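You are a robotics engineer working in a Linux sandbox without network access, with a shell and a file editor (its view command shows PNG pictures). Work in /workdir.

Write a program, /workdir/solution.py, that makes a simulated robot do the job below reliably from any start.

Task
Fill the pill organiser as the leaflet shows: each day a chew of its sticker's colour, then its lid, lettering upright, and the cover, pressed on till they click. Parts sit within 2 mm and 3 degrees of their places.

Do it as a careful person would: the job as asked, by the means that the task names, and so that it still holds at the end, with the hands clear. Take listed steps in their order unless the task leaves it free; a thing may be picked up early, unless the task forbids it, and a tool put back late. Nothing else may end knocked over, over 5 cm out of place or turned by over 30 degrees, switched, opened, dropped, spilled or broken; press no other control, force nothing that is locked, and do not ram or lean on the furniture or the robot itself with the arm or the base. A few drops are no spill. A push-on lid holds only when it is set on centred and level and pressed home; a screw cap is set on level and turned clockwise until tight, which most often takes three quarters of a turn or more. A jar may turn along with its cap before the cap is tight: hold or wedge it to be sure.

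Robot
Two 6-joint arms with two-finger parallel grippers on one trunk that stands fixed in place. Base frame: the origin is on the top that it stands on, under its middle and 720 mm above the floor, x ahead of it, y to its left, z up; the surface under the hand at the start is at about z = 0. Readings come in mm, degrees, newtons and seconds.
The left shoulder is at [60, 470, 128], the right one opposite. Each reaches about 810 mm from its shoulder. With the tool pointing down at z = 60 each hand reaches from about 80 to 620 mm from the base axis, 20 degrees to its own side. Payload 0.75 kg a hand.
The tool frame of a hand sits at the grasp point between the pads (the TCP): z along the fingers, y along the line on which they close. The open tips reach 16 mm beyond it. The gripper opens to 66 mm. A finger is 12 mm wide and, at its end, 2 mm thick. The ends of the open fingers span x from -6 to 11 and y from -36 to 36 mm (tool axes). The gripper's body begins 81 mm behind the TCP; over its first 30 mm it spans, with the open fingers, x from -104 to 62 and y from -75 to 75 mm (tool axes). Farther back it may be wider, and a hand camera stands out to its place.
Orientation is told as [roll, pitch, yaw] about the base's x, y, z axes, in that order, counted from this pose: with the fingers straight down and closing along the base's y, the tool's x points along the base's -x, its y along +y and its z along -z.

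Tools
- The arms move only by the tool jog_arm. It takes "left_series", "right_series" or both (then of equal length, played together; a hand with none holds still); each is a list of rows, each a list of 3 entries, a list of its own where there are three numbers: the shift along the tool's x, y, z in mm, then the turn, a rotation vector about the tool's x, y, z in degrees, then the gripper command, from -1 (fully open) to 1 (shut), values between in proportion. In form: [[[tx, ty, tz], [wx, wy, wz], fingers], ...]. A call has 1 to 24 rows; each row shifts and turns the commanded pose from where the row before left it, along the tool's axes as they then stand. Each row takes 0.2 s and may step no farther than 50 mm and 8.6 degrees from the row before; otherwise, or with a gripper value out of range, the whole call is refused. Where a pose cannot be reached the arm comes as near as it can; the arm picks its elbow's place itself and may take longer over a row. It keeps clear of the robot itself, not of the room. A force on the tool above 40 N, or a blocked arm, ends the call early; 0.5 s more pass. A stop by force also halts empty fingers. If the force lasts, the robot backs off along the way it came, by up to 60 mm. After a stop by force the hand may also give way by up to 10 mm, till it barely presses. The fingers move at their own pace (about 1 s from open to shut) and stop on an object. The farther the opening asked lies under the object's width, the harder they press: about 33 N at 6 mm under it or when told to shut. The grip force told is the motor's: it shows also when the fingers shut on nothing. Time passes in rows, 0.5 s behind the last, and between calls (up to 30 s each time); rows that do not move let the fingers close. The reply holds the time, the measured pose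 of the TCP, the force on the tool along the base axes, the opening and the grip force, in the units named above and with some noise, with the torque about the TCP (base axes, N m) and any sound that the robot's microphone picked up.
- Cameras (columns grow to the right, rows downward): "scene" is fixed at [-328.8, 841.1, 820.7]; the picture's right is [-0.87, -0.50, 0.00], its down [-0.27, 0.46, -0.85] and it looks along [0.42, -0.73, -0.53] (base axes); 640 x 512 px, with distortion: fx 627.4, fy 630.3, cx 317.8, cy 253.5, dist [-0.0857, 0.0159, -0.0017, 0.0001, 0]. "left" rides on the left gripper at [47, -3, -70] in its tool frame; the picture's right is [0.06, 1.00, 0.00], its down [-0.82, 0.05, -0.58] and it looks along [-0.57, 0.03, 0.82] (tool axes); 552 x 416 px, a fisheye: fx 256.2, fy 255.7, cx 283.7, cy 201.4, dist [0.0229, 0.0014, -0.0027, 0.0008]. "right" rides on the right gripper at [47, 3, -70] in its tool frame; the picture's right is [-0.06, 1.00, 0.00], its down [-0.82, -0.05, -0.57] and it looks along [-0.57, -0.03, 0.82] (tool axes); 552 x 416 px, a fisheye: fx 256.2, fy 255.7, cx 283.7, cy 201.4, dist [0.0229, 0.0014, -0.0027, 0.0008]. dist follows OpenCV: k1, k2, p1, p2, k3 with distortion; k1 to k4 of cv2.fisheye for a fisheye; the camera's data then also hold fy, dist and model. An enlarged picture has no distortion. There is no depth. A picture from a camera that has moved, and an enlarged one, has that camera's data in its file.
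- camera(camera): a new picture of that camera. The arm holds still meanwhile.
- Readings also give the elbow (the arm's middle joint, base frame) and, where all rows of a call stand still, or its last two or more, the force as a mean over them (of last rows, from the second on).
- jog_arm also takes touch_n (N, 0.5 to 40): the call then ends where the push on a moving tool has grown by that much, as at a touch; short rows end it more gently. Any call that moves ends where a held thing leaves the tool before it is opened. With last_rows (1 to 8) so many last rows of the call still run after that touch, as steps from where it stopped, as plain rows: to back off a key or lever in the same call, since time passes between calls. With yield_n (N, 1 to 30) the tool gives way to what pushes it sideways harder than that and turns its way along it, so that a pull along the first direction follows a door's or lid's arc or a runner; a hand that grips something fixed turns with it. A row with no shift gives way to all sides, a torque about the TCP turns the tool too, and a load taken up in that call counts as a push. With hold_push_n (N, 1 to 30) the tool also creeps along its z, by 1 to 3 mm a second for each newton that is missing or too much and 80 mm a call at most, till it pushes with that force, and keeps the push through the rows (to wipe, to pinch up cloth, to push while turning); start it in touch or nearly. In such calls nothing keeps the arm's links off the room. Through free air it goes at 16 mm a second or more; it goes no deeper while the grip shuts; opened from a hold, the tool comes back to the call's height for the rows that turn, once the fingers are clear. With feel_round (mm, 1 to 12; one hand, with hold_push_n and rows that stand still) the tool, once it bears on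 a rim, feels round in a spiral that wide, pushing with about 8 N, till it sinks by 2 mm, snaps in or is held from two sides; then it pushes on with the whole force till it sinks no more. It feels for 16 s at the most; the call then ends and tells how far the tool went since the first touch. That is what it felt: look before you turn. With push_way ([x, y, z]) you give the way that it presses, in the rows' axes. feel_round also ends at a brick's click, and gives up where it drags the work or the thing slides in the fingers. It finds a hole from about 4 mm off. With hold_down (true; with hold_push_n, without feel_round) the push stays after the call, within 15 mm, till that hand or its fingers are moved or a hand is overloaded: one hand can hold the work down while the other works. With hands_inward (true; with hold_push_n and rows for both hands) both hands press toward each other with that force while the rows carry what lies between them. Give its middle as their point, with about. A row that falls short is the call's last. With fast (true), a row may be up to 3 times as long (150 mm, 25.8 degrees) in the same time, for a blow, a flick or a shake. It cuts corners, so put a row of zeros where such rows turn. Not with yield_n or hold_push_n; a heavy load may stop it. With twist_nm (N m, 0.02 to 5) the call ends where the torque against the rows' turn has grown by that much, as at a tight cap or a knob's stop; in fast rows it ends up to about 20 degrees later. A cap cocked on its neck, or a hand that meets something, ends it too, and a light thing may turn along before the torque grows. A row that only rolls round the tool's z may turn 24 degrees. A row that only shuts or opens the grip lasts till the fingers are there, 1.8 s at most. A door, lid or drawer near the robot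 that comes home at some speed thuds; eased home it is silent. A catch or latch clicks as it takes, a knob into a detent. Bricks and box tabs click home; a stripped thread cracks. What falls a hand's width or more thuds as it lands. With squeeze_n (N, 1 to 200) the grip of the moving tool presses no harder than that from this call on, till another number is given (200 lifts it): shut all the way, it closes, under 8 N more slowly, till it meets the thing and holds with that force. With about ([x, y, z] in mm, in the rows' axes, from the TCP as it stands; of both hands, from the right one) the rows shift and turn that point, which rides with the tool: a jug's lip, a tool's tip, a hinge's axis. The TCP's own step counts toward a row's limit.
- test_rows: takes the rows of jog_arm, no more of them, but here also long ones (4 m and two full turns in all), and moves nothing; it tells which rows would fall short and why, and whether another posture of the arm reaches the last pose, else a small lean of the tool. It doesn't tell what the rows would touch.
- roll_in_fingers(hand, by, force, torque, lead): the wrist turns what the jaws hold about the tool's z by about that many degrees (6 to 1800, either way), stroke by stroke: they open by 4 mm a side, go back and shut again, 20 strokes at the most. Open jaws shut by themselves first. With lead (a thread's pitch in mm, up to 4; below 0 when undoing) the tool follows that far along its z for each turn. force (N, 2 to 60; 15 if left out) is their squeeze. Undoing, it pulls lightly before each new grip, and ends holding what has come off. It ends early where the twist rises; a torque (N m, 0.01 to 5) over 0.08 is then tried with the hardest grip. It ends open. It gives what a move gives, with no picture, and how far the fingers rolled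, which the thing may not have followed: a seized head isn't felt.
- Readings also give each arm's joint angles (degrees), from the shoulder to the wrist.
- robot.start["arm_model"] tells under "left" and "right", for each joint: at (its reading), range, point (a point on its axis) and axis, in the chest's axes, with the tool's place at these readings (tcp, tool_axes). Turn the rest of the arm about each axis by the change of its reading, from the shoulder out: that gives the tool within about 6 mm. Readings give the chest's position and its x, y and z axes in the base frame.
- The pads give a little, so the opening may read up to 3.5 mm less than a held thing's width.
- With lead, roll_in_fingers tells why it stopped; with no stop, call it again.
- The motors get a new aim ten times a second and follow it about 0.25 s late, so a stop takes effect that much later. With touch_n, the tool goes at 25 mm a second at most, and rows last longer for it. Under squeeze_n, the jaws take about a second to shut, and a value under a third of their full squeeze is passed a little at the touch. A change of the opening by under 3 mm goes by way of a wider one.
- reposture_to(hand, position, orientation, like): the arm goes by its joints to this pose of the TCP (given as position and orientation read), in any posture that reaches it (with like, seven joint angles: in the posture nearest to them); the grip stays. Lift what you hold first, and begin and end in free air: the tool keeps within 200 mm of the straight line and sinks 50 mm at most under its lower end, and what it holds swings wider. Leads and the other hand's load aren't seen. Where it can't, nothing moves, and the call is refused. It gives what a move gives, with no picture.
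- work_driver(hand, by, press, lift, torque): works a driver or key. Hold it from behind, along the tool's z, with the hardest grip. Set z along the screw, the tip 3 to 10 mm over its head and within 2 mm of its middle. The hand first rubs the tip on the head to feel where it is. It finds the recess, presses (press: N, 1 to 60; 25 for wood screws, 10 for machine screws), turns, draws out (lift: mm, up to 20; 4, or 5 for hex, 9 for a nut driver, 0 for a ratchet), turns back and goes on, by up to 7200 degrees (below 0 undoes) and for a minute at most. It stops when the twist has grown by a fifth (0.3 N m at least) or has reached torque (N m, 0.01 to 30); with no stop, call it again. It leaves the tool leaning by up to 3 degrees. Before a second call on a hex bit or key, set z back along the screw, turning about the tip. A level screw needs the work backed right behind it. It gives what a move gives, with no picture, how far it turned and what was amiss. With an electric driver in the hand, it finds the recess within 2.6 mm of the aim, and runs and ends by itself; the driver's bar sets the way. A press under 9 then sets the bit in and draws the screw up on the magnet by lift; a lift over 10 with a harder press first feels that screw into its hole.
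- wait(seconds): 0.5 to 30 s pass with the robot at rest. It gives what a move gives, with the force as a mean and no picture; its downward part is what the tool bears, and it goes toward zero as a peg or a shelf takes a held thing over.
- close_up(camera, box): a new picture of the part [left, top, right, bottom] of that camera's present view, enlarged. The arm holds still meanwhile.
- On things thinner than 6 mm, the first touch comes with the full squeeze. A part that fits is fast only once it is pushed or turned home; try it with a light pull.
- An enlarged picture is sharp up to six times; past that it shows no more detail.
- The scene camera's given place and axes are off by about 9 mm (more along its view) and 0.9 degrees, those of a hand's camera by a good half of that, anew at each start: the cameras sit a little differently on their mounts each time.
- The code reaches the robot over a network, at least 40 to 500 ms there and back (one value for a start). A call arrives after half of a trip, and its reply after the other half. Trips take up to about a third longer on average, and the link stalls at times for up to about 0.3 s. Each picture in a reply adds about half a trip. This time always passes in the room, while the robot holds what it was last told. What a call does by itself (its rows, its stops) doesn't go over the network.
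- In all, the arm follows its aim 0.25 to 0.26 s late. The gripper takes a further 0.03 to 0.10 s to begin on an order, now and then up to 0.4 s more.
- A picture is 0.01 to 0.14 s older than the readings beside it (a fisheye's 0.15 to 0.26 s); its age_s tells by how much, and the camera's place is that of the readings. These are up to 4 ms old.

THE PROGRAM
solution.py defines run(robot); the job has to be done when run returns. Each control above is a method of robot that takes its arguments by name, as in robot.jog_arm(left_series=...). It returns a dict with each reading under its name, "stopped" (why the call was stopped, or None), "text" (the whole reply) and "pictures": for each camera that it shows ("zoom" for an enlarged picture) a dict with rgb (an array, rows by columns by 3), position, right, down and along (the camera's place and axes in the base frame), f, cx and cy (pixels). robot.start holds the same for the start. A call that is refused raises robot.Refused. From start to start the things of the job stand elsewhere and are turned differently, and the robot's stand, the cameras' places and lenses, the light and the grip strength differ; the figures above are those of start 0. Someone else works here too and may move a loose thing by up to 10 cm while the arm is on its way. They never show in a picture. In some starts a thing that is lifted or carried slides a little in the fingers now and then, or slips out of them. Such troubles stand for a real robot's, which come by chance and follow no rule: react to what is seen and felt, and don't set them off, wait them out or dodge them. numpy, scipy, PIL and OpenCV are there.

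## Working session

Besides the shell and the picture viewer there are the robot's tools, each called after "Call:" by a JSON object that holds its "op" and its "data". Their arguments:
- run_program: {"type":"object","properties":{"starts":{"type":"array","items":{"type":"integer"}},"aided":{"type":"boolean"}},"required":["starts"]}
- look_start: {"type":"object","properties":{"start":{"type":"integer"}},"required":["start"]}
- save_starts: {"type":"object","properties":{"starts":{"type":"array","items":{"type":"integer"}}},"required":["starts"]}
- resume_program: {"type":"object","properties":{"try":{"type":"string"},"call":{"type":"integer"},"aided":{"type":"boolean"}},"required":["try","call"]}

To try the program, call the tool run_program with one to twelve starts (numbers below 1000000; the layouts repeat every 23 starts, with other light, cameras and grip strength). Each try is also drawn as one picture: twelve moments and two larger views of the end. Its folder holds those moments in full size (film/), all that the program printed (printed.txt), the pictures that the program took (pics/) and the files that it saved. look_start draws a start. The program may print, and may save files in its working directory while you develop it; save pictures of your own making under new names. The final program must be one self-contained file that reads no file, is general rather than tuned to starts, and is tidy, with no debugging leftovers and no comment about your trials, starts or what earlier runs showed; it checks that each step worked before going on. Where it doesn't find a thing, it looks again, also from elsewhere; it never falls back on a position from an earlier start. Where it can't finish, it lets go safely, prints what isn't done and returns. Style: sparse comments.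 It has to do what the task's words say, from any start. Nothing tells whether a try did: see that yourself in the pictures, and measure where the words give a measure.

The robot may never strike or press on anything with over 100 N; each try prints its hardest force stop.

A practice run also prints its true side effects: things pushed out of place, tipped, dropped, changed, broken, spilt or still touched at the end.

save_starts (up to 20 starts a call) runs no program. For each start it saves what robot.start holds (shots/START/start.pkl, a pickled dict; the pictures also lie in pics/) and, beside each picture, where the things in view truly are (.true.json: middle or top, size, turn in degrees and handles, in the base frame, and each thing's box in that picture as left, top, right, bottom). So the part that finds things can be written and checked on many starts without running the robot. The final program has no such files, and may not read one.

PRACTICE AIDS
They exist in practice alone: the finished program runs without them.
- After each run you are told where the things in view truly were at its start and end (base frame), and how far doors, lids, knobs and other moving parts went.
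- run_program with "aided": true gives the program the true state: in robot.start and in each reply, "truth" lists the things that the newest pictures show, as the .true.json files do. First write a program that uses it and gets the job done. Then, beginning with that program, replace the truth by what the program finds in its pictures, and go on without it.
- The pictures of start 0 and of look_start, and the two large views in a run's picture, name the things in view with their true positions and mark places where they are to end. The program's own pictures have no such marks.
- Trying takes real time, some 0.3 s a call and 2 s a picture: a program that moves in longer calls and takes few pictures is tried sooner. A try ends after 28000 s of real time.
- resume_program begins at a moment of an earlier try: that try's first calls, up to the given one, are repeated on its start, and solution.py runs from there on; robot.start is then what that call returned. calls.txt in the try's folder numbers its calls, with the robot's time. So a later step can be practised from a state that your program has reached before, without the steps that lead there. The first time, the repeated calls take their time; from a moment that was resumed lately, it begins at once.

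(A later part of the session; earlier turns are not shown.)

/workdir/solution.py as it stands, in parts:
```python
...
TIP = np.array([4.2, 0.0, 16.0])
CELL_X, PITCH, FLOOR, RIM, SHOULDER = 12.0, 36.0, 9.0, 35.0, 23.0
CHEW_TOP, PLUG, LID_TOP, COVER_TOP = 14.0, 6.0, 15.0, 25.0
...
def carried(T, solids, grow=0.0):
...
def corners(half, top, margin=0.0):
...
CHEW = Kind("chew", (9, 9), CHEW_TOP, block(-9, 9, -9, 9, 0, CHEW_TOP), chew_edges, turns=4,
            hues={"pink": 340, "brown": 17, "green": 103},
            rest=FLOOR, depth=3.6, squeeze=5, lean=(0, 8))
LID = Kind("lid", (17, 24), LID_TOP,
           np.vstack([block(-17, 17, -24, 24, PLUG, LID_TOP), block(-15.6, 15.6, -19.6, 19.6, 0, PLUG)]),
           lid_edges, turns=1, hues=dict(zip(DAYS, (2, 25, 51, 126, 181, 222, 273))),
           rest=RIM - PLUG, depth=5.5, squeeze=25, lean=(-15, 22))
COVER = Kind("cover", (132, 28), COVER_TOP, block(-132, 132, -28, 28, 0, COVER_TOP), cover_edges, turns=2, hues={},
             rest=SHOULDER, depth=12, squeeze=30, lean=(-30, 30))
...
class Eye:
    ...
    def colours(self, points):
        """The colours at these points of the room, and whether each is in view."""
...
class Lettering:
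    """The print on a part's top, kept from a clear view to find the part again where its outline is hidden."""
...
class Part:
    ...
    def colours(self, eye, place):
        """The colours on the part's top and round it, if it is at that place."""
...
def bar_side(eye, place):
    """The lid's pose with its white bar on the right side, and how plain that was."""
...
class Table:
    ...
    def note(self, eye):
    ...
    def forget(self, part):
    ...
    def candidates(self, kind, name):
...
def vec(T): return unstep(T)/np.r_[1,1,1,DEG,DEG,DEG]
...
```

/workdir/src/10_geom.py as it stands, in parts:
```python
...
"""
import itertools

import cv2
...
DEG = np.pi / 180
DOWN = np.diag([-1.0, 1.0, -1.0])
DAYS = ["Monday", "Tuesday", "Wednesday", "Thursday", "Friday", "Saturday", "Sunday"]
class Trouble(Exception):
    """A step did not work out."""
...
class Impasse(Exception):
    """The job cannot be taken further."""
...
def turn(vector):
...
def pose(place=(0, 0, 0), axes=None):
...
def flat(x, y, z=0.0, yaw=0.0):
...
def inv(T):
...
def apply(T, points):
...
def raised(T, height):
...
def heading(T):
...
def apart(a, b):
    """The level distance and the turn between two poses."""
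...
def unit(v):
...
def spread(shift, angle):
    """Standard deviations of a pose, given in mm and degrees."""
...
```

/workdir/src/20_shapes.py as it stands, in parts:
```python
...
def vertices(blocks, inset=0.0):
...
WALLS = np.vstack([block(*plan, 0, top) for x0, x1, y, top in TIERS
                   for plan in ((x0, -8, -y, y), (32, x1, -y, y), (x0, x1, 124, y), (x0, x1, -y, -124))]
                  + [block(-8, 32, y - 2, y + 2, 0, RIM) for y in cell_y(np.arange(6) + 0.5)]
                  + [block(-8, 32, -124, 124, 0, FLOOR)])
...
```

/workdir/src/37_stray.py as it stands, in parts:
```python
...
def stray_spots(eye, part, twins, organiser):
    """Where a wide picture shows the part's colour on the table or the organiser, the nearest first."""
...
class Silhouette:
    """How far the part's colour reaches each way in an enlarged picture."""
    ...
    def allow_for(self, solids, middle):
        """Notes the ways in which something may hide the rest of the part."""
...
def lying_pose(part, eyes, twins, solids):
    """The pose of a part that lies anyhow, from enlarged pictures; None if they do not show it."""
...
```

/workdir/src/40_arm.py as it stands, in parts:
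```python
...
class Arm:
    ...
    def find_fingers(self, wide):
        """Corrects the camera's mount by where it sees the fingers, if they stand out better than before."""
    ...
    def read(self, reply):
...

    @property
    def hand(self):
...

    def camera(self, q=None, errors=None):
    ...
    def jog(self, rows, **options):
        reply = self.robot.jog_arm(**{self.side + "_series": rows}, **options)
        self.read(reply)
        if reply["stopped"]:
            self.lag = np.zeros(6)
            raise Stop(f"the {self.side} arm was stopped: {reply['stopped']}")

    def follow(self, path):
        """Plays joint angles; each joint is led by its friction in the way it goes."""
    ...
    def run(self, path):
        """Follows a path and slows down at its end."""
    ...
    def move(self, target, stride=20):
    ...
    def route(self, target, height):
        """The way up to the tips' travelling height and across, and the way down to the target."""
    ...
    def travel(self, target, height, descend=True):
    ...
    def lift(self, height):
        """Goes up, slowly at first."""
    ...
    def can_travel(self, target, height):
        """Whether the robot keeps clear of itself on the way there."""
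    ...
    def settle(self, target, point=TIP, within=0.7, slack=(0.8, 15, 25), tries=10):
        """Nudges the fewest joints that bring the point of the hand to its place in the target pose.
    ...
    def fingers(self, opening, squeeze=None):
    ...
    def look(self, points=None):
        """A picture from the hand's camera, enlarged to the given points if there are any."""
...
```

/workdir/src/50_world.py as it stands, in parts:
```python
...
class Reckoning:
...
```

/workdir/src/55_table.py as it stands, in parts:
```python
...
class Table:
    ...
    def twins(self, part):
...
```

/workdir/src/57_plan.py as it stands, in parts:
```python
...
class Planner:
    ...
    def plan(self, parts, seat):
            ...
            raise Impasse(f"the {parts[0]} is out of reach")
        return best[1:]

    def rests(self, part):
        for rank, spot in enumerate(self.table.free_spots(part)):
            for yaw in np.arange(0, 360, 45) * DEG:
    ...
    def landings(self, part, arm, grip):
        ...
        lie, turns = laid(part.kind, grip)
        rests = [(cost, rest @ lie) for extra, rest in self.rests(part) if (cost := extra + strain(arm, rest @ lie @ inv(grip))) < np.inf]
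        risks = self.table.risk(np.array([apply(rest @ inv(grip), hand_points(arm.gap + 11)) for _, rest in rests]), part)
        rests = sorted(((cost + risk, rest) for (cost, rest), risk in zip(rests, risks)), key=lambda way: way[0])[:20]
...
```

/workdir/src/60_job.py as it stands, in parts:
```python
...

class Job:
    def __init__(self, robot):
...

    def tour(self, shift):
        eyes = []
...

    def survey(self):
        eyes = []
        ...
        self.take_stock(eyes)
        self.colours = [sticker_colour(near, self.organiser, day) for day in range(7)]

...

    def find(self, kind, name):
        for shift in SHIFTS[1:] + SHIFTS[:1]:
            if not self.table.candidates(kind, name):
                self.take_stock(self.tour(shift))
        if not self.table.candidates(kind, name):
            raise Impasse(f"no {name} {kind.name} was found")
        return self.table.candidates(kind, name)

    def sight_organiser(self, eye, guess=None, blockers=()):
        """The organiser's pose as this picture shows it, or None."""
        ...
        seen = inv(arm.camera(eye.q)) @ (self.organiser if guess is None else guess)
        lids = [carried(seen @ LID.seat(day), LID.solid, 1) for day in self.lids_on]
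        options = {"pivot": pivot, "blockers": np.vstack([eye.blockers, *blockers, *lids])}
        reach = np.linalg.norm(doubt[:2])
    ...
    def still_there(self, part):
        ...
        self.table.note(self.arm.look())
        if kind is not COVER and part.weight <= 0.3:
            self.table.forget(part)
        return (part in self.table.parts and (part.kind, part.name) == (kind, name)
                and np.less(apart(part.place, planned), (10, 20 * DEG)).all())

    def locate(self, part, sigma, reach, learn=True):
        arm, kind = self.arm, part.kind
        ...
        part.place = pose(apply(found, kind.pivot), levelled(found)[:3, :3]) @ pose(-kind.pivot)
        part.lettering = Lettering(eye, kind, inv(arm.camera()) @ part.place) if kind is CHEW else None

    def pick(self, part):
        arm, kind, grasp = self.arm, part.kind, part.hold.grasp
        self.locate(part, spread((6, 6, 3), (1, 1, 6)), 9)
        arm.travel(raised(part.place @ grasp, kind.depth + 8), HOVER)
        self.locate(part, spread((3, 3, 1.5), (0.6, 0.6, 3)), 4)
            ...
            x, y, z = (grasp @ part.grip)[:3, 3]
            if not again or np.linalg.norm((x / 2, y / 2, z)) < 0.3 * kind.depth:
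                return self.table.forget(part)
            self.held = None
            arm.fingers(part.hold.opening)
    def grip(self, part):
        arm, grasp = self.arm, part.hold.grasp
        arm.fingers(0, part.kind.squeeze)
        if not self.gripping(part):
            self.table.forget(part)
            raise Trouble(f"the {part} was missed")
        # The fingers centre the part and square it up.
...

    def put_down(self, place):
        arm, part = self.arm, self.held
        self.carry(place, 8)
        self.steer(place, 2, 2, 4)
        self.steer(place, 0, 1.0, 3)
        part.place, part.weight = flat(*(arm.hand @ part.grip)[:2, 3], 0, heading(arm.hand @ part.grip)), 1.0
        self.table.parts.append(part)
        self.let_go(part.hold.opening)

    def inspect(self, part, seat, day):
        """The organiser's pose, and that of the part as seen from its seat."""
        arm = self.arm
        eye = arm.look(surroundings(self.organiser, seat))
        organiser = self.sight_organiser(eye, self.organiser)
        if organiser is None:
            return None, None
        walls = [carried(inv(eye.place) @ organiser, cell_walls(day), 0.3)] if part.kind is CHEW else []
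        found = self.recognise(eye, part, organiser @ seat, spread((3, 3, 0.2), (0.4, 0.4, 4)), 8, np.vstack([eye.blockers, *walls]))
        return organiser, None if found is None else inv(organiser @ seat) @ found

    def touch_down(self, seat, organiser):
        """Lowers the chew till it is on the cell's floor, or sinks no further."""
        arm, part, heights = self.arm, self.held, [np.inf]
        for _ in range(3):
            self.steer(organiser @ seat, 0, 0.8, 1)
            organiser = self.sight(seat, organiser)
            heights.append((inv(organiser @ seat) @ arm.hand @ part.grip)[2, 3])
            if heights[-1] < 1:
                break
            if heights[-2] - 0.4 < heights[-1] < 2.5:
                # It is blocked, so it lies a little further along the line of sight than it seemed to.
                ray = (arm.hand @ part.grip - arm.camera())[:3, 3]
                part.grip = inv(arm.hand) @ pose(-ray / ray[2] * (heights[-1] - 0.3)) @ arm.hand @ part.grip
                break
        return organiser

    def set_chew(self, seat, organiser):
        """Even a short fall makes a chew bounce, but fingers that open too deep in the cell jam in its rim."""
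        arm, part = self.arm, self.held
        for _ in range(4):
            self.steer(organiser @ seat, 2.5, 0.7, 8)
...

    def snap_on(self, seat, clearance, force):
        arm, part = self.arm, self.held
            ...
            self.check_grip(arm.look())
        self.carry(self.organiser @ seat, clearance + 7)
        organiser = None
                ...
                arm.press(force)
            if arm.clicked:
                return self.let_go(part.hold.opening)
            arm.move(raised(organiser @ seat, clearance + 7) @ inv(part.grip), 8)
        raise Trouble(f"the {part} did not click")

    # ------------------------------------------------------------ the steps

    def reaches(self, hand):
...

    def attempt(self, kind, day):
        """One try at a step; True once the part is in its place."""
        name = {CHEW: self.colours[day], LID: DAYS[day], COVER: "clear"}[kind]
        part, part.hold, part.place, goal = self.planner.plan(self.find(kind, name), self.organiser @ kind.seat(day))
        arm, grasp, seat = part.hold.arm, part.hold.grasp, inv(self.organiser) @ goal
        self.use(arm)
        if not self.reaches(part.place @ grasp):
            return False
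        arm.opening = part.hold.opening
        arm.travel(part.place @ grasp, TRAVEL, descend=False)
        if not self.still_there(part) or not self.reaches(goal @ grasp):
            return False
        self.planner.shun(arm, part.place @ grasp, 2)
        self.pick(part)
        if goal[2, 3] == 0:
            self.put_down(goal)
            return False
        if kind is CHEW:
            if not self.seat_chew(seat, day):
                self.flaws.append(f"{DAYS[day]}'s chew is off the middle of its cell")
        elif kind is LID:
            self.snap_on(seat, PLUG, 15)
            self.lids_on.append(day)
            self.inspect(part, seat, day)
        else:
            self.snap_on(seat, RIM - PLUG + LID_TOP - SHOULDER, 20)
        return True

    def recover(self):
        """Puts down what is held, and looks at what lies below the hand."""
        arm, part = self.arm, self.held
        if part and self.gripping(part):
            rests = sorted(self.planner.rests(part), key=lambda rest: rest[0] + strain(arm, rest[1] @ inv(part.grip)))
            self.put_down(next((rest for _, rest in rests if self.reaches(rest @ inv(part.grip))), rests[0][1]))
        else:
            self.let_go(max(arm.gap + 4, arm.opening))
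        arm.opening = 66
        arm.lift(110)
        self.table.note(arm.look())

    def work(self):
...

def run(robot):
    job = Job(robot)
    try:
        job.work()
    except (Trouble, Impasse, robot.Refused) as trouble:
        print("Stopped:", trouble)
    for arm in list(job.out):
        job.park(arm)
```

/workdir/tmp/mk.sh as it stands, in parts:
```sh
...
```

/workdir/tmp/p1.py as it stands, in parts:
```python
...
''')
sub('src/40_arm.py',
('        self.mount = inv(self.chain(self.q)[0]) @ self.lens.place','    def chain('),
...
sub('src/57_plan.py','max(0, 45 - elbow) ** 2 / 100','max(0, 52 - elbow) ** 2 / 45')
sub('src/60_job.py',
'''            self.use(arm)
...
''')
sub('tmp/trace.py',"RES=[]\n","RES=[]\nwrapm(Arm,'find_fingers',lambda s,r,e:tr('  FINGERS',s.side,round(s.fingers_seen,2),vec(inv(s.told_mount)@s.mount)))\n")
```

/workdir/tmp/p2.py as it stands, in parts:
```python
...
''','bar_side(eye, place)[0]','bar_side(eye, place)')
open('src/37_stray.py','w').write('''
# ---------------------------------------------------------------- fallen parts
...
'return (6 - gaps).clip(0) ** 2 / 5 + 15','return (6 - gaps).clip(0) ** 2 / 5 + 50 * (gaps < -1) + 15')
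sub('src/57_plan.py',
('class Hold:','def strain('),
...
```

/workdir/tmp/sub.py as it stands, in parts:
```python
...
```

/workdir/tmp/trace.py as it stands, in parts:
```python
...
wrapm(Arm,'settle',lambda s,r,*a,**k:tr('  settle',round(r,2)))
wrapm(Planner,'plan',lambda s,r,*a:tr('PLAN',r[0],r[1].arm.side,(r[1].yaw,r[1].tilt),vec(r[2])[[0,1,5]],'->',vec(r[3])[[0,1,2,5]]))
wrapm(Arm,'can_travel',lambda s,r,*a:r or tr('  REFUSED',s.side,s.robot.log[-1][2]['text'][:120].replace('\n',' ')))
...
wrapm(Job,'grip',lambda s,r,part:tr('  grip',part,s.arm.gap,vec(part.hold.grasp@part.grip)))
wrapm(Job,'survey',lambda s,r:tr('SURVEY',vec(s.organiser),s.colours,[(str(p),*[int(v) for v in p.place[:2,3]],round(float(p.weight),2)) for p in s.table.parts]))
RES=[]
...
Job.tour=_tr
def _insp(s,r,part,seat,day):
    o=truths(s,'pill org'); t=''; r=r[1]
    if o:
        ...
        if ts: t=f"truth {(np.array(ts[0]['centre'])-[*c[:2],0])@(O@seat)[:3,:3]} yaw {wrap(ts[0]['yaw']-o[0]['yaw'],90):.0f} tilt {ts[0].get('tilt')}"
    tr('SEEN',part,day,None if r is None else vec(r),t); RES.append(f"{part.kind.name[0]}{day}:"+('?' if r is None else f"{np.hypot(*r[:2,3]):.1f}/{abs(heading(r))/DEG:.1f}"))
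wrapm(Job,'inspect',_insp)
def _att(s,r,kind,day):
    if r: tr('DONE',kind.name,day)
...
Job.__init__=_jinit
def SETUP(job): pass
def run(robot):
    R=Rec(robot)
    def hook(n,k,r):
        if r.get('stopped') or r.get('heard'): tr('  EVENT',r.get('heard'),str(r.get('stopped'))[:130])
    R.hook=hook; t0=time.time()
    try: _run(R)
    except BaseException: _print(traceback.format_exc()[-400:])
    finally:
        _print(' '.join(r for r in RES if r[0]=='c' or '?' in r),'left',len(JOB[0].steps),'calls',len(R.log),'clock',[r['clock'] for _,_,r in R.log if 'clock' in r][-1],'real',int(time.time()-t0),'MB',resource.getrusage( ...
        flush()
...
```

```bash
cd /workdir && cat > tmp/p3.py <<'EOF'
exec(open('/workdir/tmp/sub.py').read())
sub('src/57_plan.py',"        return best\n\n\n    def odd_takes","        return best\n\n    def odd_takes")
s=open('src/57_plan.py').read().rstrip('\n')+'\n\n\n'; open('src/57_plan.py','w').write(s)
s=open('src/37_stray.py').read().rstrip('\n')+'\n\n\n'; open('src/37_stray.py','w').write(s)
sub('src/10_geom.py','import itertools\n','import collections\nimport itertools\n')
sub('src/40_arm.py','''        reply = self.robot.jog_arm(**{self.side + "_series": rows}, **options)
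''','''        try:
            reply = self.robot.jog_arm(**{self.side + "_series": rows}, **options)
        except self.robot.Refused as refusal:
            raise Trouble(f"a move of the {self.side} arm was refused: {refusal}") from refusal
''')
sub('src/60_job.py',
('class Job:','    @property'),'''def to_floor(part, found, seat, camera):
    """A chew known to stand on the floor is slid there along the line of sight, and its print scaled to suit."""
    ray = apply(found, CHEW.pivot) - camera[:3, 3]
    further = -(inv(seat) @ found)[2, 3] / ray[2]
    part.lettering.scale *= 1 + further
    return pose(further * ray) @ found


class Job:
    def __init__(self, robot):
        self.robot, self.arms = robot, [Arm(robot, side) for side in OUTLOOKS]
        self.arm, self.out = self.arms[0], set(self.arms)
        self.reckoning = self.table = self.planner = None
        # The part in the fingers, and the one that has been touched and is not yet known to be well placed.
        self.held = self.astray = None
        self.steps = [(CHEW, day) for day in range(7)] + [(LID, day) for day in range(7)] + [(COVER, 3)]
        self.flaws = []

''',
('    def tour(self, shift):','    def survey'),'''    def visit(self, arm, hand, height):
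        """Takes the open hand to a pose, if it can get there."""
        self.use(arm)
        arm.opening = 66
        if free := arm.can_travel(hand, height):
            arm.travel(hand, height)
        return free

    def tour(self, shift):
        for arm in self.arms:
            for view in OUTLOOKS[arm.side]:
                if self.visit(arm, outlook(*(view + np.multiply(shift, (1, np.sign(arm.shoulder[1]), 1, 1, 1)))), 130):
                    eye = arm.look()
                    if not self.reckoning and arm.fingers_seen < 0.97:
                        arm.find_fingers(eye)
                    yield eye

''',
"        self.colours = [sticker_colour","        self.table.colours = [sticker_colour",
('    def find(self, kind, name):','    def sight_organiser'),'''    def find(self, kind, name):
        for shift in SHIFTS[1:] + SHIFTS[:1]:
            if not self.table.candidates(kind, name):
                self.take_stock(list(self.tour(shift)))
        return self.table.candidates(kind, name)

''',
'''        lids = [carried(seen @ LID.seat(day), LID.solid, 1) for day in self.lids_on]
''','''        lids = [carried(seen @ inv(self.organiser) @ part.place, LID.solid, 1) for part in self.table.seated if part.kind is LID]
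''',
'''        if kind is not COVER and part.weight <= 0.3:
            self.table.forget(part)
''','',
'''        part.lettering = Lettering(eye, kind, inv(arm.camera()) @ part.place) if kind is CHEW else None
''','''        part.lettering = Lettering(eye, kind, inv(arm.camera()) @ part.place) if kind is CHEW else None
        return eye
''',
'''        self.locate(part, spread((6, 6, 3), (1, 1, 6)), 9)
''','''        eye = self.locate(part, spread((6, 6, 3), (1, 1, 6)), 9)
        if kind is LID and apart(turned := bar_side(eye, part.place), part.place)[1] > 1:
            part.place = turned
            raise Trouble(f"the {part} lies the other way round")
''',
'''< 0.3 * kind.depth:
                return self.table.forget(part)
''','''< 0.2 * kind.depth + 0.3:
                return
''',
'''        arm.fingers(0, part.kind.squeeze)
        if not self.gripping(part):
            self.table.forget(part)
''','''        self.table.forget(part)
        self.astray = part
        arm.fingers(0, part.kind.squeeze)
        if not self.gripping(part):
''',
('    def put_down(self, place):','    def snap_on'),'''    def put_down(self, place):
        arm, part = self.arm, self.held
        arm.travel(raised(place, 8) @ inv(part.grip), TRAVEL)
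        if arm.gap < 5:
            raise Trouble(f"the {part} slipped out")
        self.steer(place, 2, 2, 4)
        self.steer(place, 0, 1.0, 3)
        part.place = arm.hand @ part.grip
        self.let_go(arm.gap + 11)

    def set_aside(self):
        """Leaves the held part on a clear piece of the table."""
        part = self.held
        rests = self.planner.landings(part, self.arm, part.grip)
        rest = next((rest for rest in rests if self.reaches(rest @ inv(part.grip))), None)
        if rest is None:
            raise Trouble(f"there is no room to put the {part} down")
        self.put_down(rest)

    def stands(self, part):
        part.place, part.weight = flat(*part.place[:2, 3], 0, heading(part.place)), 1.0
        self.table.parts.append(part)
        self.astray = None

    def seated(self, part, seat):
        part.place = self.organiser @ seat
        self.table.seated.append(part)
        self.astray = None
        self.steps.pop(0)

    def inspect(self, part, seat):
        """The organiser's pose, and that of the released part as seen from its seat."""
        eye = self.arm.look(surroundings(self.organiser, seat))
        organiser = self.sight_organiser(eye, self.organiser)
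        if organiser is None:
            raise Trouble("the organiser is not seen well enough")
        blockers = np.vstack([eye.blockers, carried(inv(eye.place) @ organiser, WALLS[:-1], 0.3)])
        found = self.recognise(eye, part, organiser @ seat, spread((3, 3, 0.2), (0.4, 0.4, 4)), 8, blockers)
        if found is None:
            raise Trouble(f"the {part} is not seen in its place")
        if part.kind is CHEW:
            found = to_floor(part, found, organiser @ seat, eye.place)
        off = inv(organiser @ seat) @ found
        return organiser, flat(*apply(off, part.kind.pivot)[:2], 0, heading(off))

    # ------------------------------------------------------------ chews

    def tip_height(self, organiser):
        return apply(inv(organiser) @ self.arm.hand, TIP)[2]

    def touch_down(self, seat, organiser):
        """Lowers the chew till it is on the cell's floor, or sinks no further."""
        arm, part, heights = self.arm, self.held, [np.inf]
        for _ in range(3):
            self.steer(organiser @ seat, 0, 0.8, 1)
            organiser = self.sight(seat, organiser)
            heights.append((inv(organiser @ seat) @ arm.hand @ part.grip)[2, 3])
            blocked = heights[-2] - 0.4 < heights[-1] < 2.5
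            if heights[-1] < 0 or blocked:
                part.grip = inv(arm.hand) @ to_floor(part, arm.hand @ part.grip, organiser @ seat, arm.camera())
            if heights[-1] < 1 or blocked:
                break
        return organiser

    def set_chew(self, seat, organiser):
        """Even a short fall makes a chew bounce, but fingers that open too deep in the cell jam in its rim."""
        arm, part = self.arm, self.held
        for _ in range(4):
            self.steer(organiser @ seat, 2.5, 0.7, 8)
            organiser = self.touch_down(seat, organiser)
            off, tips = inv(organiser @ seat) @ arm.hand @ part.grip, self.tip_height(organiser)
            if near_seat(off, 0.55) and off[2, 3] < 1.5 or tips < DEEPEST:
                break
        if tips < DEEPEST:
            self.steer(organiser @ seat, off[2, 3] + DEEPEST + 1 - tips, 0.7)
        arm.fingers(arm.gap + 3.2)
        if arm.gap < arm.opening - 1.1:
            arm.fingers(arm.gap - 0.5)
        self.held = None

    def reach_in(self, part, seat, organiser, off, lean):
        """Brings the open fingers round a chew in its cell. They lean toward the cell's middle, to clear the rim."""
        arm, depth = self.arm, CHEW_TOP - CHEW.depth

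        def hand(above):
            side = off[1, 3]
            tips = pose((0, -np.clip(side / 8, -0.5, 0.5), depth + above), turn((np.clip(side * lean, -0.24, 0.24), 0, 0)))
            return organiser @ seat @ off @ tips @ pose((0, 0, -depth)) @ part.hold.grasp

        arm.opening = part.hold.width + 3.2
        arm.move(hand(10), 8)
        organiser, off = self.inspect(part, seat)
        arm.settle(hand(6), within=0.6)
        arm.settle(hand(2.5), within=0.8, tries=3)
        arm.settle(hand(0), within=0.8, tries=3)
        return organiser, off

    def seat_chew(self, seat):
        """True if the chew ends in the middle of its cell."""
        arm, part, shallowest = self.arm, self.held, FLOOR + CHEW_TOP - 2
        self.carry(self.organiser @ seat, RIM - FLOOR + 7)
        organiser = self.sight(seat)
        arm.move(raised(organiser @ seat, 7) @ inv(part.grip), 7)
        self.set_chew(seat, self.sight(seat, organiser))
        for share, lean in zip(np.linspace(0.6, 0.92, 9), itertools.cycle((0.05, 0.035, 0.07))):
            organiser, off = self.inspect(part, seat)
            if near_seat(off, share) or self.tip_height(organiser) > shallowest:
                arm.lift(HOVER)
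                organiser, off = self.inspect(part, seat)
                if near_seat(off, max(share, 0.8)):
                    return True
                organiser, off = self.reach_in(part, seat, organiser, off, lean)
            if self.tip_height(organiser) < shallowest:
                part.place = organiser @ seat @ off
                self.grip(part)
                self.set_chew(seat, organiser)
        arm.lift(HOVER)
        return near_seat(self.inspect(part, seat)[1], 1)

    # ------------------------------------------------------------ lids and cover

''',
"seat, clearance, force):","seat, rise, force):","clearance + ","rise + ",
'''            if arm.clicked:
                return self.let_go(part.hold.opening)
''','''            if arm.clicked:
                self.seated(part, seat)
                return self.let_go(part.hold.opening)
''',
'''    # ------------------------------------------------------------ the steps
''','''    def lid_sits(self, part, seat):
        for height in (HOVER, HOVER + 15):
            self.arm.lift(height)
            with contextlib.suppress(Trouble):
                if near_seat(self.inspect(part, seat)[1], 1):
                    return True
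        return False

    # ------------------------------------------------------------ fallen parts

    def wide_looks(self, places):
        for place in places:
            arm, hands = self.planner.viewpoints(np.r_[place[:2, 3], 70])
            yield from (arm.look() for hand in hands if self.visit(arm, hand, 130))
        yield from self.tour(SHIFTS[0])

    def examine(self, part, spot):
        """The part's pose, if it lies near that spot."""
        (arm, hands), eyes = self.planner.viewpoints(spot), []
        for hand in hands:
            if self.visit(arm, hand, 100):
                eyes.append(arm.look(spot + corners((40, 40), 15)))
                self.sight_organiser(eyes[-1])
        for eye in eyes:
            eye.place = arm.camera(eye.q)
        place = lying_pose(part, eyes, self.table.twins(part), self.table.solids(organiser=WALLS))
        if place is not None and part.kind is LID:
            return bar_side(max(eyes, key=lambda eye: unit(inv(place) @ eye.place[:, 3])[2]), place)
        return place

    def search(self, part):
        """Looks for a part by its colour, however it lies."""
        tried = []
        for eye in self.wide_looks([self.arm.hand, part.place]):
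            for spot in stray_spots(eye, part, self.table.twins(part), self.organiser)[:2]:
                if sum(np.linalg.norm(spot - other) < 25 for other in tried) < 2:
                    tried.append(spot)
                    if (place := self.examine(part, spot)) is not None:
                        return place
        return None

    def close_in(self, part):
        """Corrects a fallen part's pose from one close look."""
        kind, middle = part.kind, apply(part.place, part.kind.middle)
        view = Silhouette(self.arm.look(apply(part.place, vertices(kind.solid, -14))), part, self.table.twins(part))
        if not view.found:
            raise Trouble(f"the {part} is not where it was")
        view.allow_for(self.table.solids(organiser=WALLS), middle)
        part.place = match_silhouettes(kind, [view], part.place[None, :3, :3], middle[None], np.repeat((30, 3e4), 3))[0]

    def rescue(self, part):
        """One move toward getting a stray part to stand on the table again. False if it is not found."""
        place = None if part.kind is COVER else self.search(part)
        if place is None:
            self.astray = None
            return False
        part.place = place
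        if place[2, 2] > np.cos(9 * DEG) and place[2, 3] < 4:
            self.stands(part)
            return True
        self.astray, part.hold = part, self.planner.righting(part)
        arm, grasp = part.hold.arm, part.hold.grasp
        self.use(arm)
        self.planner.shun(arm, place @ grasp, 3)
        if self.reaches(place @ grasp):
            arm.opening = part.hold.opening
            arm.travel(place @ grasp @ pose((0, 0, -25)), TRAVEL + 15)
            self.close_in(part)
            arm.settle(part.place @ grasp @ pose((0, 0, -16)), within=0.8)
            arm.move(part.place @ grasp @ pose((0, 0, -1)), 5)
            arm.settle(part.place @ grasp, tries=4)
            self.grip(part)
            self.set_aside()
        return True

    # ------------------------------------------------------------ the steps
''',
('    def attempt(self, kind, day):','def run(robot)'),'''    def attempt(self, kind, day):
        """One try at a step, or at something that has to come before it."""
        name = {CHEW: self.table.colours[day], LID: DAYS[day], COVER: "clear"}[kind]
        if not (parts := self.find(kind, name)):
            if not self.rescue(Part(kind, name, self.organiser)):
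                raise Impasse(f"no {name} {kind.name} was found")
            return
        part, part.hold, part.place, goal = self.planner.plan(parts, self.organiser @ kind.seat(day))
        arm, grasp, seat = part.hold.arm, part.hold.grasp, inv(self.organiser) @ goal
        self.use(arm)
        if not self.reaches(part.place @ grasp):
            return
        arm.opening = part.hold.opening
        arm.travel(part.place @ grasp, TRAVEL, descend=False)
        if not self.still_there(part) or not self.reaches(goal @ grasp):
            return
        self.planner.shun(arm, part.place @ grasp, 2)
        self.pick(part)
        if goal[2, 3] == 0:
            self.put_down(goal)
            self.stands(part)
        elif kind is CHEW:
            if not self.seat_chew(seat):
                self.flaws.append(f"{DAYS[day]}'s chew is off the middle of its cell")
            self.seated(part, seat)
        elif kind is LID:
            self.snap_on(seat, PLUG, 15)
            if not self.lid_sits(part, seat):
                self.flaws.append(f"{DAYS[day]}'s lid clicked, but was not seen in its place")
        else:
            self.snap_on(seat, RIM - PLUG + LID_TOP - SHOULDER, 20)

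    def release(self):
        """Empties the hand and takes it up clear of everything."""
        arm = self.arm
        if self.held and self.held is self.astray and arm.gap > 5:
            self.set_aside()
        elif arm.opening == 0:
            self.let_go(arm.gap + 3.2)
        arm.lift(HOVER)
        arm.opening = 66
        arm.lift(110)

    def recover(self):
        self.release()
        if self.table and not self.astray:
            self.table.note(self.arm.look())

    def work(self):
        effort, upset = collections.Counter(), False
        while self.steps:
            kind, day = self.steps[0]
            effort[kind, day] += 4 if upset else 1
            if effort[kind, day] > 50:
                raise Impasse(f"the {kind.name} could not be put in its place")
            try:
                if upset:
                    self.recover()
                upset = False
                if not self.table:
                    self.survey()
                elif self.astray:
                    self.rescue(self.astray)
                else:
                    self.attempt(kind, day)
            except Trouble as trouble:
                print("Trying again:", trouble)
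                upset = True

    def withdraw(self):
        for _ in range(3):
            with contextlib.suppress(Trouble):
                self.release()
                for arm in list(self.out):
                    self.park(arm)
                return

    def undone(self):
        return self.flaws + ["the cover" if kind is COVER else f"{DAYS[day]}'s {kind.name}" for kind, day in self.steps]


''')
s=open('src/60_job.py').read(); s=s[:s.index('def run(robot)')]+'''def run(robot):
    job = Job(robot)
    try:
        job.work()
    except (Impasse, robot.Refused) as reason:
        print("Stopped:", reason)
    job.withdraw()
    print("Not done: " + "; ".join(job.undone()) if job.undone() else "The organiser is filled and closed.")
'''
open('src/60_job.py','w').write(s)
sub('src/10_geom.py','import collections\n','import collections\nimport contextlib\n')
sub('tmp/trace.py',"(r[1].yaw,r[1].tilt)","(r[1].across,round(r[1].tilt))","s.colours,","s.table.colours,",
"def _insp(s,r,part,seat,day):\n","def _insp(s,r,part,seat):\n    day=round(3-seat[1,3]/PITCH); up=s.tip_height(r[0])>40\n",
"""tr('SEEN',part,day,None if r is None else vec(r),t); RES.append(f"{part.kind.name[0]}{day}:"+""",
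"""tr('SEEN' if up else '  seen',part,day,None if r is None else vec(r),t); RES.append(f"{part.kind.name[0] if up else 'i'}{day}:"+""",
('def _att(','_ji=Job'),'''def _att(s,r,part,seat):
    day=round(3-seat[1,3]/PITCH); tr('DONE',part.kind.name,day)
wrapm(Job,'seated',_att)
wrapm(Job,'examine',lambda s,r,part,spot:tr('EXAMINE',part,spot,None if r is None else vec(r),[(t['name'],t['centre'],t.get('tilt')) for t in truths(s,part.kind.name) if np.linalg.norm(t['centre']-spot)<40]))
wrapm(Job,'close_in',lambda s,r,part:tr('  close_in',vec(part.place)))
wrapm(Job,'put_down',lambda s,r,place:tr('PUT DOWN',vec(place)))
wrapm(Job,'reach_in',lambda s,r,*a:tr('REACHED IN',round(s.tip_height(r[0]),1)))
wrapm(Planner,'righting',lambda s,r,part:tr('RIGHTING',r.arm.side,r.width,r.opening,vec(part.place@r.grasp@pose(TIP,DOWN)),'turns',laid(part.kind,inv(r.grasp))[1]))
_ms=match_silhouettes
def match_silhouettes(kind,views,*a):
    r=_ms(kind,views,*a); tr('  silhouettes',len(views),round(r[1],2)); return r
_tf=to_floor
def to_floor(part,found,seat,cam):
    r=_tf(part,found,seat,cam); tr('  to_floor',round((inv(seat)@found)[2,3],1),round(part.lettering.scale,3)); return r
''',
"""r[0]=='c' or '?' in r)""","""r[0] in 'ci' or '?' in r)""")
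EOF
python3 tmp/p3.py && tmp/mk.sh tmp/trace.py && python3 -m pyflakes solution.py 2>&1 | head; awk 'length>140' src/*.py | head
```

```text
python3.13: No module named pyflakes
        if 0.2 < blob.sum() / np.prod(2 * part.kind.half) < 4.5 and ground[ndimage.binary_dilation(blob, iterations=9) & ~blob].mean() > 0.3:
```

```bash
cd /workdir && cat > tmp/p4.py <<'EOF'
exec(open('/workdir/tmp/sub.py').read())
sub('src/60_job.py','''        self.table.seated.append(part)
        self.astray = None
''','''        self.table.seated.append(part)
        self.held = self.astray = None
''','''        if self.held and self.held is self.astray and arm.gap > 5:
            self.set_aside()
        elif arm.opening == 0:
            self.let_go(arm.gap + 3.2)
        arm.lift(HOVER)
        arm.opening = 66
''','''        if arm.opening == 0 and self.held and arm.gap > 5:
            self.set_aside()
        elif arm.opening == 0:
            self.let_go(arm.gap + 3.2)
        arm.lift(HOVER)
        self.held, arm.opening = None, 66
''',"except (Impasse, robot.Refused) as reason:","except Exception as reason:")
sub('src/57_plan.py','''        rests = [(cost, rest @ lie) for extra, rest in self.rests(part) if (cost := extra + strain(arm, rest @ lie @ inv(grip))) < np.inf]
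''','''        rests = [(extra + min(200, strain(arm, rest @ lie @ inv(grip))), rest @ lie) for extra, rest in self.rests(part)]
''')
sub('src/37_stray.py','''        if 0.2 < blob.sum() / np.prod(2 * part.kind.half) < 4.5 and ground[ndimage.binary_dilation(blob, iterations=9) & ~blob].mean() > 0.3:
''','''        if not 0.2 < blob.sum() / np.prod(2 * part.kind.half) < 4.5:
            continue
        if ground[ndimage.binary_dilation(blob, iterations=9) & ~blob].mean() > 0.3:
''')
sub('tmp/trace.py','def SETUP(job): pass','''def SETUP(job): pass
_work=Job.work
def work(s):
    try: _work(s)
    except Impasse: raise
    except Exception: _print(traceback.format_exc()[-600:]); raise
Job.work=work''')
EOF
python3 tmp/p4.py
cat > tmp/drop.py <<'EOF'
MAXREC=14; MAXT=4
DROPPED=set(); NDROP=3
def SETUP(job):
    global rng
    rng=np.random.default_rng(int(abs(job.robot.start['left_position'][0]*10+job.robot.start['right_position'][1]*1000)))
    job.steps=[(CHEW,d) for d in (1,3,5)][:NDROP]+[(LID,d) for d in (1,3,5)][:NDROP]
_carry=Job.carry
def carry(s,place,above):
    key=s.steps[0]
    if key in DROPPED: return _carry(s,place,above)
    DROPPED.add(key); arm=s.arm
    across,down=arm.route(raised(place,above)@inv(s.held.grip),TRAVEL)
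    k=max(2,int(rng.uniform(.15,.9)*len(across)))
    arm.follow(across[:k]); tr('INJECT',s.held,apply(arm.hand,TIP)); arm.opening=min(66,arm.gap+6); arm.run(across[k:]+down); arm.fingers(0)
    raise Trouble('slipped out (injected)')
Job.carry=carry
EOF
tmp/mk.sh tmp/trace.py tmp/drop.py
```

```text
(no output)
```

Call:
{"op": "run_program", "data": {"starts": [3,6,7,12], "aided": true}}

```text
start 3: the program ran to its end; ended at 127 s after 65 calls; force stops 0; side effects: none; picture: runs/029_start3/film.png
truly, at the start (base frame, mm): calcium chew middle [474.0, 76.0, 7.0], turned -106.0 degrees; iron chew middle [278.0, 166.0, 7.0], turned 156.0 degrees; calcium chew middle [282.0, 105.0, 7.0], turned 42.0 degrees; zinc chew middle [195.0, 193.0, 7.0], turned 18.0 degrees; iron chew middle [118.0, 1.0, 7.0], turned 18.0 degrees; calcium chew middle [504.0, 22.0, 7.0], turned -105.0 degrees; zinc chew middle [208.0, -129.0, 7.0], turned 134.0 degrees; monday lid middle [287.0, -445.0, 8.0], turned 38.0 degrees; tuesday lid middle [278.0, -355.0, 8.0], turned 165.0 degrees; wednesday lid middle [153.0, -63.0, 8.0], turned 161.0 degrees; thursday lid middle [376.0, -288.0, 8.0], turned 21.0 degrees; friday lid middle [382.0, -420.0, 8.0], turned -81.0 degrees; saturday lid middle [518.0, -270.0, 8.0], turned -88.0 degrees; sunday lid middle [195.0, -190.0, 8.0], turned -145.0 degrees; organiser cover middle [433.0, -96.0, 13.0], turned -95.0 degrees; pill organiser middle [318.0, -90.0, 20.0], turned -90.0 degrees
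truly, at the end (base frame, mm): calcium chew middle [474.0, 76.0, 7.0], turned -106.0 degrees; iron chew middle [291.0, 137.0, 7.0], turned 150.0 degrees; calcium chew middle [282.0, 105.0, 7.0], turned 42.0 degrees; zinc chew middle [195.0, 193.0, 7.0], turned 18.0 degrees; iron chew middle [118.0, 1.0, 7.0], turned 18.0 degrees; calcium chew middle [504.0, 22.0, 7.0], turned -105.0 degrees; zinc chew middle [208.0, -129.0, 7.0], turned 134.0 degrees; monday lid middle [287.0, -445.0, 8.0], turned 38.0 degrees; tuesday lid middle [278.0, -355.0, 8.0], turned 165.0 degrees; wednesday lid middle [153.0, -63.0, 8.0], turned 161.0 degrees; thursday lid middle [376.0, -288.0, 8.0], turned 21.0 degrees; friday lid middle [382.0, -420.0, 8.0], turned -81.0 degrees; saturday lid middle [518.0, -270.0, 8.0], turned -88.0 degrees; sunday lid middle [195.0, -190.0, 8.0], turned -145.0 degrees; organiser cover middle [433.0, -96.0, 13.0], turned -95.0 degrees; lane divider middle [377.0, 443.0, 30.0], turned -90.0 degrees
[61] Trying again: slipped out (injected)
3, in wide_looks
    arm, hands = self.planner.viewpoints(np.r_[place[:2, 3], 70])
                 ~~~~~~~~~~~~~~~~~~~~~~~^^^^^^^^^^^^^^^^^^^^^^^^^
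  File "solution.py", line 1408, in viewpoints
    hands = [pose(at, Rotation.from_euler("ZYZY", (side, 22, roll, 15), degrees=True).as_matrix() @ DOWN)
                      ~~~~~~~~~~~~~~~~~~~^^^^^^^^^^^^^^^^^^^^^^^^^^^^^^^^^^^^^^^^^^^^
  File "scipy/spatial/transform/_rotation.pyx", line 1413, in scipy.spatial.transform._rotation.Rotation.from_euler
ValueError: Expected axis specification to be a non-empty string of upto 3 characters, got ZYZY

[64] Stopped: Expected axis specification to be a non-empty string of upto 3 characters, got ZYZY
[65] Not done: Tuesday's chew; Thursday's chew; Saturday's chew; Tuesday's lid; Thursday's lid; Saturday's lid
 left 6 calls 66 clock 127.2 real 231 MB 323

start 6: the program ran to its end; ended at 126 s after 63 calls; force stops 0; side effects: none; picture: runs/029_start6/film.png
truly, at the start (base frame, mm): calcium chew middle [388.0, 91.0, 7.0], turned 165.0 degrees; iron chew middle [144.0, -17.0, 7.0], turned 88.0 degrees; calcium chew middle [463.0, 87.0, 7.0], turned 34.0 degrees; zinc chew middle [166.0, 263.0, 7.0], turned 71.0 degrees; iron chew middle [325.0, 134.0, 7.0], turned 43.0 degrees; calcium chew middle [421.0, 130.0, 7.0], turned 47.0 degrees; zinc chew middle [415.0, 174.0, 7.0], turned 154.0 degrees; monday lid middle [55.0, -215.0, 8.0], turned -59.0 degrees; tuesday lid middle [386.0, -530.0, 8.0], turned -49.0 degrees; wednesday lid middle [196.0, -103.0, 8.0], turned 176.0 degrees; thursday lid middle [354.0, -258.0, 8.0], turned 110.0 degrees; friday lid middle [294.0, -366.0, 8.0], turned 21.0 degrees; saturday lid middle [563.0, -359.0, 8.0], turned 1.0 degrees; sunday lid middle [193.0, -198.0, 8.0], turned -150.0 degrees; organiser cover middle [448.0, -83.0, 13.0], turned -90.0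 degrees; pill organiser middle [318.0, -90.0, 20.0], turned -90.0 degrees
truly, at the end (base frame, mm): calcium chew middle [388.0, 91.0, 7.0], turned 165.0 degrees; iron chew middle [144.0, -17.0, 7.0], turned 88.0 degrees; calcium chew middle [463.0, 87.0, 7.0], turned 34.0 degrees; zinc chew middle [166.0, 263.0, 7.0], turned 71.0 degrees; iron chew middle [349.0, 194.0, 9.0], turned -42.0 degrees; calcium chew middle [421.0, 130.0, 7.0], turned 47.0 degrees; zinc chew middle [415.0, 174.0, 7.0], turned 154.0 degrees; monday lid middle [55.0, -215.0, 8.0], turned -59.0 degrees; tuesday lid middle [386.0, -530.0, 8.0], turned -49.0 degrees; wednesday lid middle [196.0, -103.0, 8.0], turned 176.0 degrees; thursday lid middle [354.0, -258.0, 8.0], turned 110.0 degrees; friday lid middle [294.0, -366.0, 8.0], turned 21.0 degrees; saturday lid middle [563.0, -359.0, 8.0], turned 1.0 degrees; sunday lid middle [193.0, -198.0, 8.0], turned -150.0 degrees; organiser cover middle [448.0, -83.0, 13.0], turned -90.0 degrees; lane divider middle [377.0, 407.0, 30.0], turned -90.0 degrees
[58] Trying again: slipped out (injected)
3, in wide_looks
    arm, hands = self.planner.viewpoints(np.r_[place[:2, 3], 70])
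                 ~~~~~~~~~~~~~~~~~~~~~~~^^^^^^^^^^^^^^^^^^^^^^^^^
  File "solution.py", line 1408, in viewpoints
    hands = [pose(at, Rotation.from_euler("ZYZY", (side, 22, roll, 15), degrees=True).as_matrix() @ DOWN)
                      ~~~~~~~~~~~~~~~~~~~^^^^^^^^^^^^^^^^^^^^^^^^^^^^^^^^^^^^^^^^^^^^
  File "scipy/spatial/transform/_rotation.pyx", line 1413, in scipy.spatial.transform._rotation.Rotation.from_euler
ValueError: Expected axis specification to be a non-empty string of upto 3 characters, got ZYZY

[62] Stopped: Expected axis specification to be a non-empty string of upto 3 characters, got ZYZY
[63] Not done: Tuesday's chew; Thursday's chew; Saturday's chew; Tuesday's lid; Thursday's lid; Saturday's lid
 left 6 calls 64 clock 126.0 real 229 MB 309

start 7: the program ran to its end; ended at 143 s after 73 calls; force stops 0; side effects: none; picture: runs/029_start7/film.png
truly, at the start (base frame, mm): calcium chew middle [380.0, 68.0, 7.0], turned 1.0 degrees; iron chew middle [180.0, -50.0, 7.0], turned -69.0 degrees; calcium chew middle [259.0, 42.0, 7.0], turned 169.0 degrees; zinc chew middle [218.0, -41.0, 7.0], turned -96.0 degrees; iron chew middle [460.0, 56.0, 7.0], turned 36.0 degrees; calcium chew middle [196.0, -242.0, 7.0], turned 178.0 degrees; zinc chew middle [303.0, 27.0, 7.0], turned 180.0 degrees; monday lid middle [215.0, -408.0, 8.0], turned -22.0 degrees; tuesday lid middle [196.0, -140.0, 8.0], turned -168.0 degrees; wednesday lid middle [330.0, -399.0, 8.0], turned -47.0 degrees; thursday lid middle [260.0, -510.0, 8.0], turned -113.0 degrees; friday lid middle [480.0, -511.0, 8.0], turned 43.0 degrees; saturday lid middle [130.0, -175.0, 8.0], turned -161.0 degrees; sunday lid middle [338.0, -521.0, 8.0], turned 56.0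 degrees; organiser cover middle [416.0, -206.0, 13.0], turned -93.0 degrees; lane divider middle [377.0, 379.0, 30.0], turned -90.0 degrees
truly, at the end (base frame, mm): calcium chew middle [380.0, 68.0, 7.0], turned 1.0 degrees; iron chew middle [249.0, -56.0, 9.0], turned -168.0 degrees; calcium chew middle [259.0, 42.0, 7.0], turned 169.0 degrees; zinc chew middle [218.0, -39.0, 7.0], turned -95.0 degrees; iron chew middle [460.0, 56.0, 7.0], turned 36.0 degrees; calcium chew middle [196.0, -242.0, 7.0], turned 178.0 degrees; zinc chew middle [303.0, 27.0, 7.0], turned 180.0 degrees; monday lid middle [215.0, -408.0, 8.0], turned -22.0 degrees; tuesday lid middle [196.0, -140.0, 8.0], turned -168.0 degrees; wednesday lid middle [330.0, -399.0, 8.0], turned -47.0 degrees; thursday lid middle [260.0, -510.0, 8.0], turned -113.0 degrees; friday lid middle [480.0, -511.0, 8.0], turned 43.0 degrees; saturday lid middle [130.0, -175.0, 8.0], turned -161.0 degrees; sunday lid middle [338.0, -521.0, 8.0], turned 56.0 degrees; organiser cover middle [416.0, -206.0, 13.0], turned -93.0 degrees; price ticket middle [230.0, 380.0, 29.0], turned -90.0 degrees
[67] Trying again: slipped out (injected)
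3, in wide_looks
    arm, hands = self.planner.viewpoints(np.r_[place[:2, 3], 70])
                 ~~~~~~~~~~~~~~~~~~~~~~~^^^^^^^^^^^^^^^^^^^^^^^^^
  File "solution.py", line 1408, in viewpoints
    hands = [pose(at, Rotation.from_euler("ZYZY", (side, 22, roll, 15), degrees=True).as_matrix() @ DOWN)
                      ~~~~~~~~~~~~~~~~~~~^^^^^^^^^^^^^^^^^^^^^^^^^^^^^^^^^^^^^^^^^^^^
  File "scipy/spatial/transform/_rotation.pyx", line 1413, in scipy.spatial.transform._rotation.Rotation.from_euler
ValueError: Expected axis specification to be a non-empty string of upto 3 characters, got ZYZY

[71] Stopped: Expected axis specification to be a non-empty string of upto 3 characters, got ZYZY
[73] Not done: Tuesday's chew; Thursday's chew; Saturday's chew; Tuesday's lid; Thursday's lid; Saturday's lid
 left 6 calls 74 clock 142.3 real 243 MB 318

start 12: the program ran to its end; ended at 107 s after 65 calls; force stops 0; side effects: none; picture: runs/029_start12/film.png
truly, at the start (base frame, mm): calcium chew middle [485.0, -35.0, 7.0], turned -35.0 degrees; iron chew middle [231.0, -191.0, 7.0], turned -112.0 degrees; calcium chew middle [479.0, 150.0, 7.0], turned 156.0 degrees; zinc chew middle [259.0, 152.0, 7.0], turned 116.0 degrees; iron chew middle [392.0, 125.0, 7.0], turned 86.0 degrees; calcium chew middle [186.0, 159.0, 7.0], turned -52.0 degrees; zinc chew middle [178.0, -117.0, 7.0], turned -145.0 degrees; monday lid middle [354.0, -439.0, 8.0], turned 15.0 degrees; tuesday lid middle [193.0, -461.0, 8.0], turned -69.0 degrees; wednesday lid middle [48.0, -275.0, 8.0], turned -40.0 degrees; thursday lid middle [195.0, -369.0, 8.0], turned 37.0 degrees; friday lid middle [411.0, -392.0, 8.0], turned -1.0 degrees; saturday lid middle [395.0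, -305.0, 8.0], turned -14.0 degrees; sunday lid middle [164.0, -258.0, 8.0], turned -28.0 degrees; organiser cover middle [424.0, -82.0, 13.0], turned -90.0 degrees; pill organiser middle [318.0, -90.0, 20.0], turned -90.0 degrees
truly, at the end (base frame, mm): calcium chew middle [485.0, -35.0, 7.0], turned -35.0 degrees; iron chew middle [231.0, -191.0, 7.0], turned -112.0 degrees; calcium chew middle [479.0, 150.0, 7.0], turned 156.0 degrees; zinc chew middle [259.0, 152.0, 7.0], turned 116.0 degrees; iron chew middle [342.0, 2.0, 42.0], turned -31.0 degrees; calcium chew middle [186.0, 159.0, 7.0], turned -52.0 degrees; zinc chew middle [178.0, -117.0, 7.0], turned -145.0 degrees; monday lid middle [354.0, -439.0, 8.0], turned 15.0 degrees; tuesday lid middle [193.0, -461.0, 8.0], turned -69.0 degrees; wednesday lid middle [48.0, -275.0, 8.0], turned -40.0 degrees; thursday lid middle [195.0, -369.0, 8.0], turned 37.0 degrees; friday lid middle [411.0, -392.0, 8.0], turned -1.0 degrees; saturday lid middle [395.0, -305.0, 8.0], turned -14.0 degrees; sunday lid middle [164.0, -258.0, 8.0], turned -28.0 degrees; organiser cover middle [424.0, -82.0, 13.0], turned -90.0 degrees; lane divider middle [377.0, 443.0, 30.0], turned -90.0 degrees
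[61] Trying again: slipped out (injected)
3, in wide_looks
    arm, hands = self.planner.viewpoints(np.r_[place[:2, 3], 70])
                 ~~~~~~~~~~~~~~~~~~~~~~~^^^^^^^^^^^^^^^^^^^^^^^^^
  File "solution.py", line 1408, in viewpoints
    hands = [pose(at, Rotation.from_euler("ZYZY", (side, 22, roll, 15), degrees=True).as_matrix() @ DOWN)
                      ~~~~~~~~~~~~~~~~~~~^^^^^^^^^^^^^^^^^^^^^^^^^^^^^^^^^^^^^^^^^^^^
  File "scipy/spatial/transform/_rotation.pyx", line 1413, in scipy.spatial.transform._rotation.Rotation.from_euler
ValueError: Expected axis specification to be a non-empty string of upto 3 characters, got ZYZY

[64] Stopped: Expected axis specification to be a non-empty string of upto 3 characters, got ZYZY
[65] Not done: Tuesday's chew; Thursday's chew; Saturday's chew; Tuesday's lid; Thursday's lid; Saturday's lid
 left 6 calls 66 clock 107.4 real 203 MB 323
```

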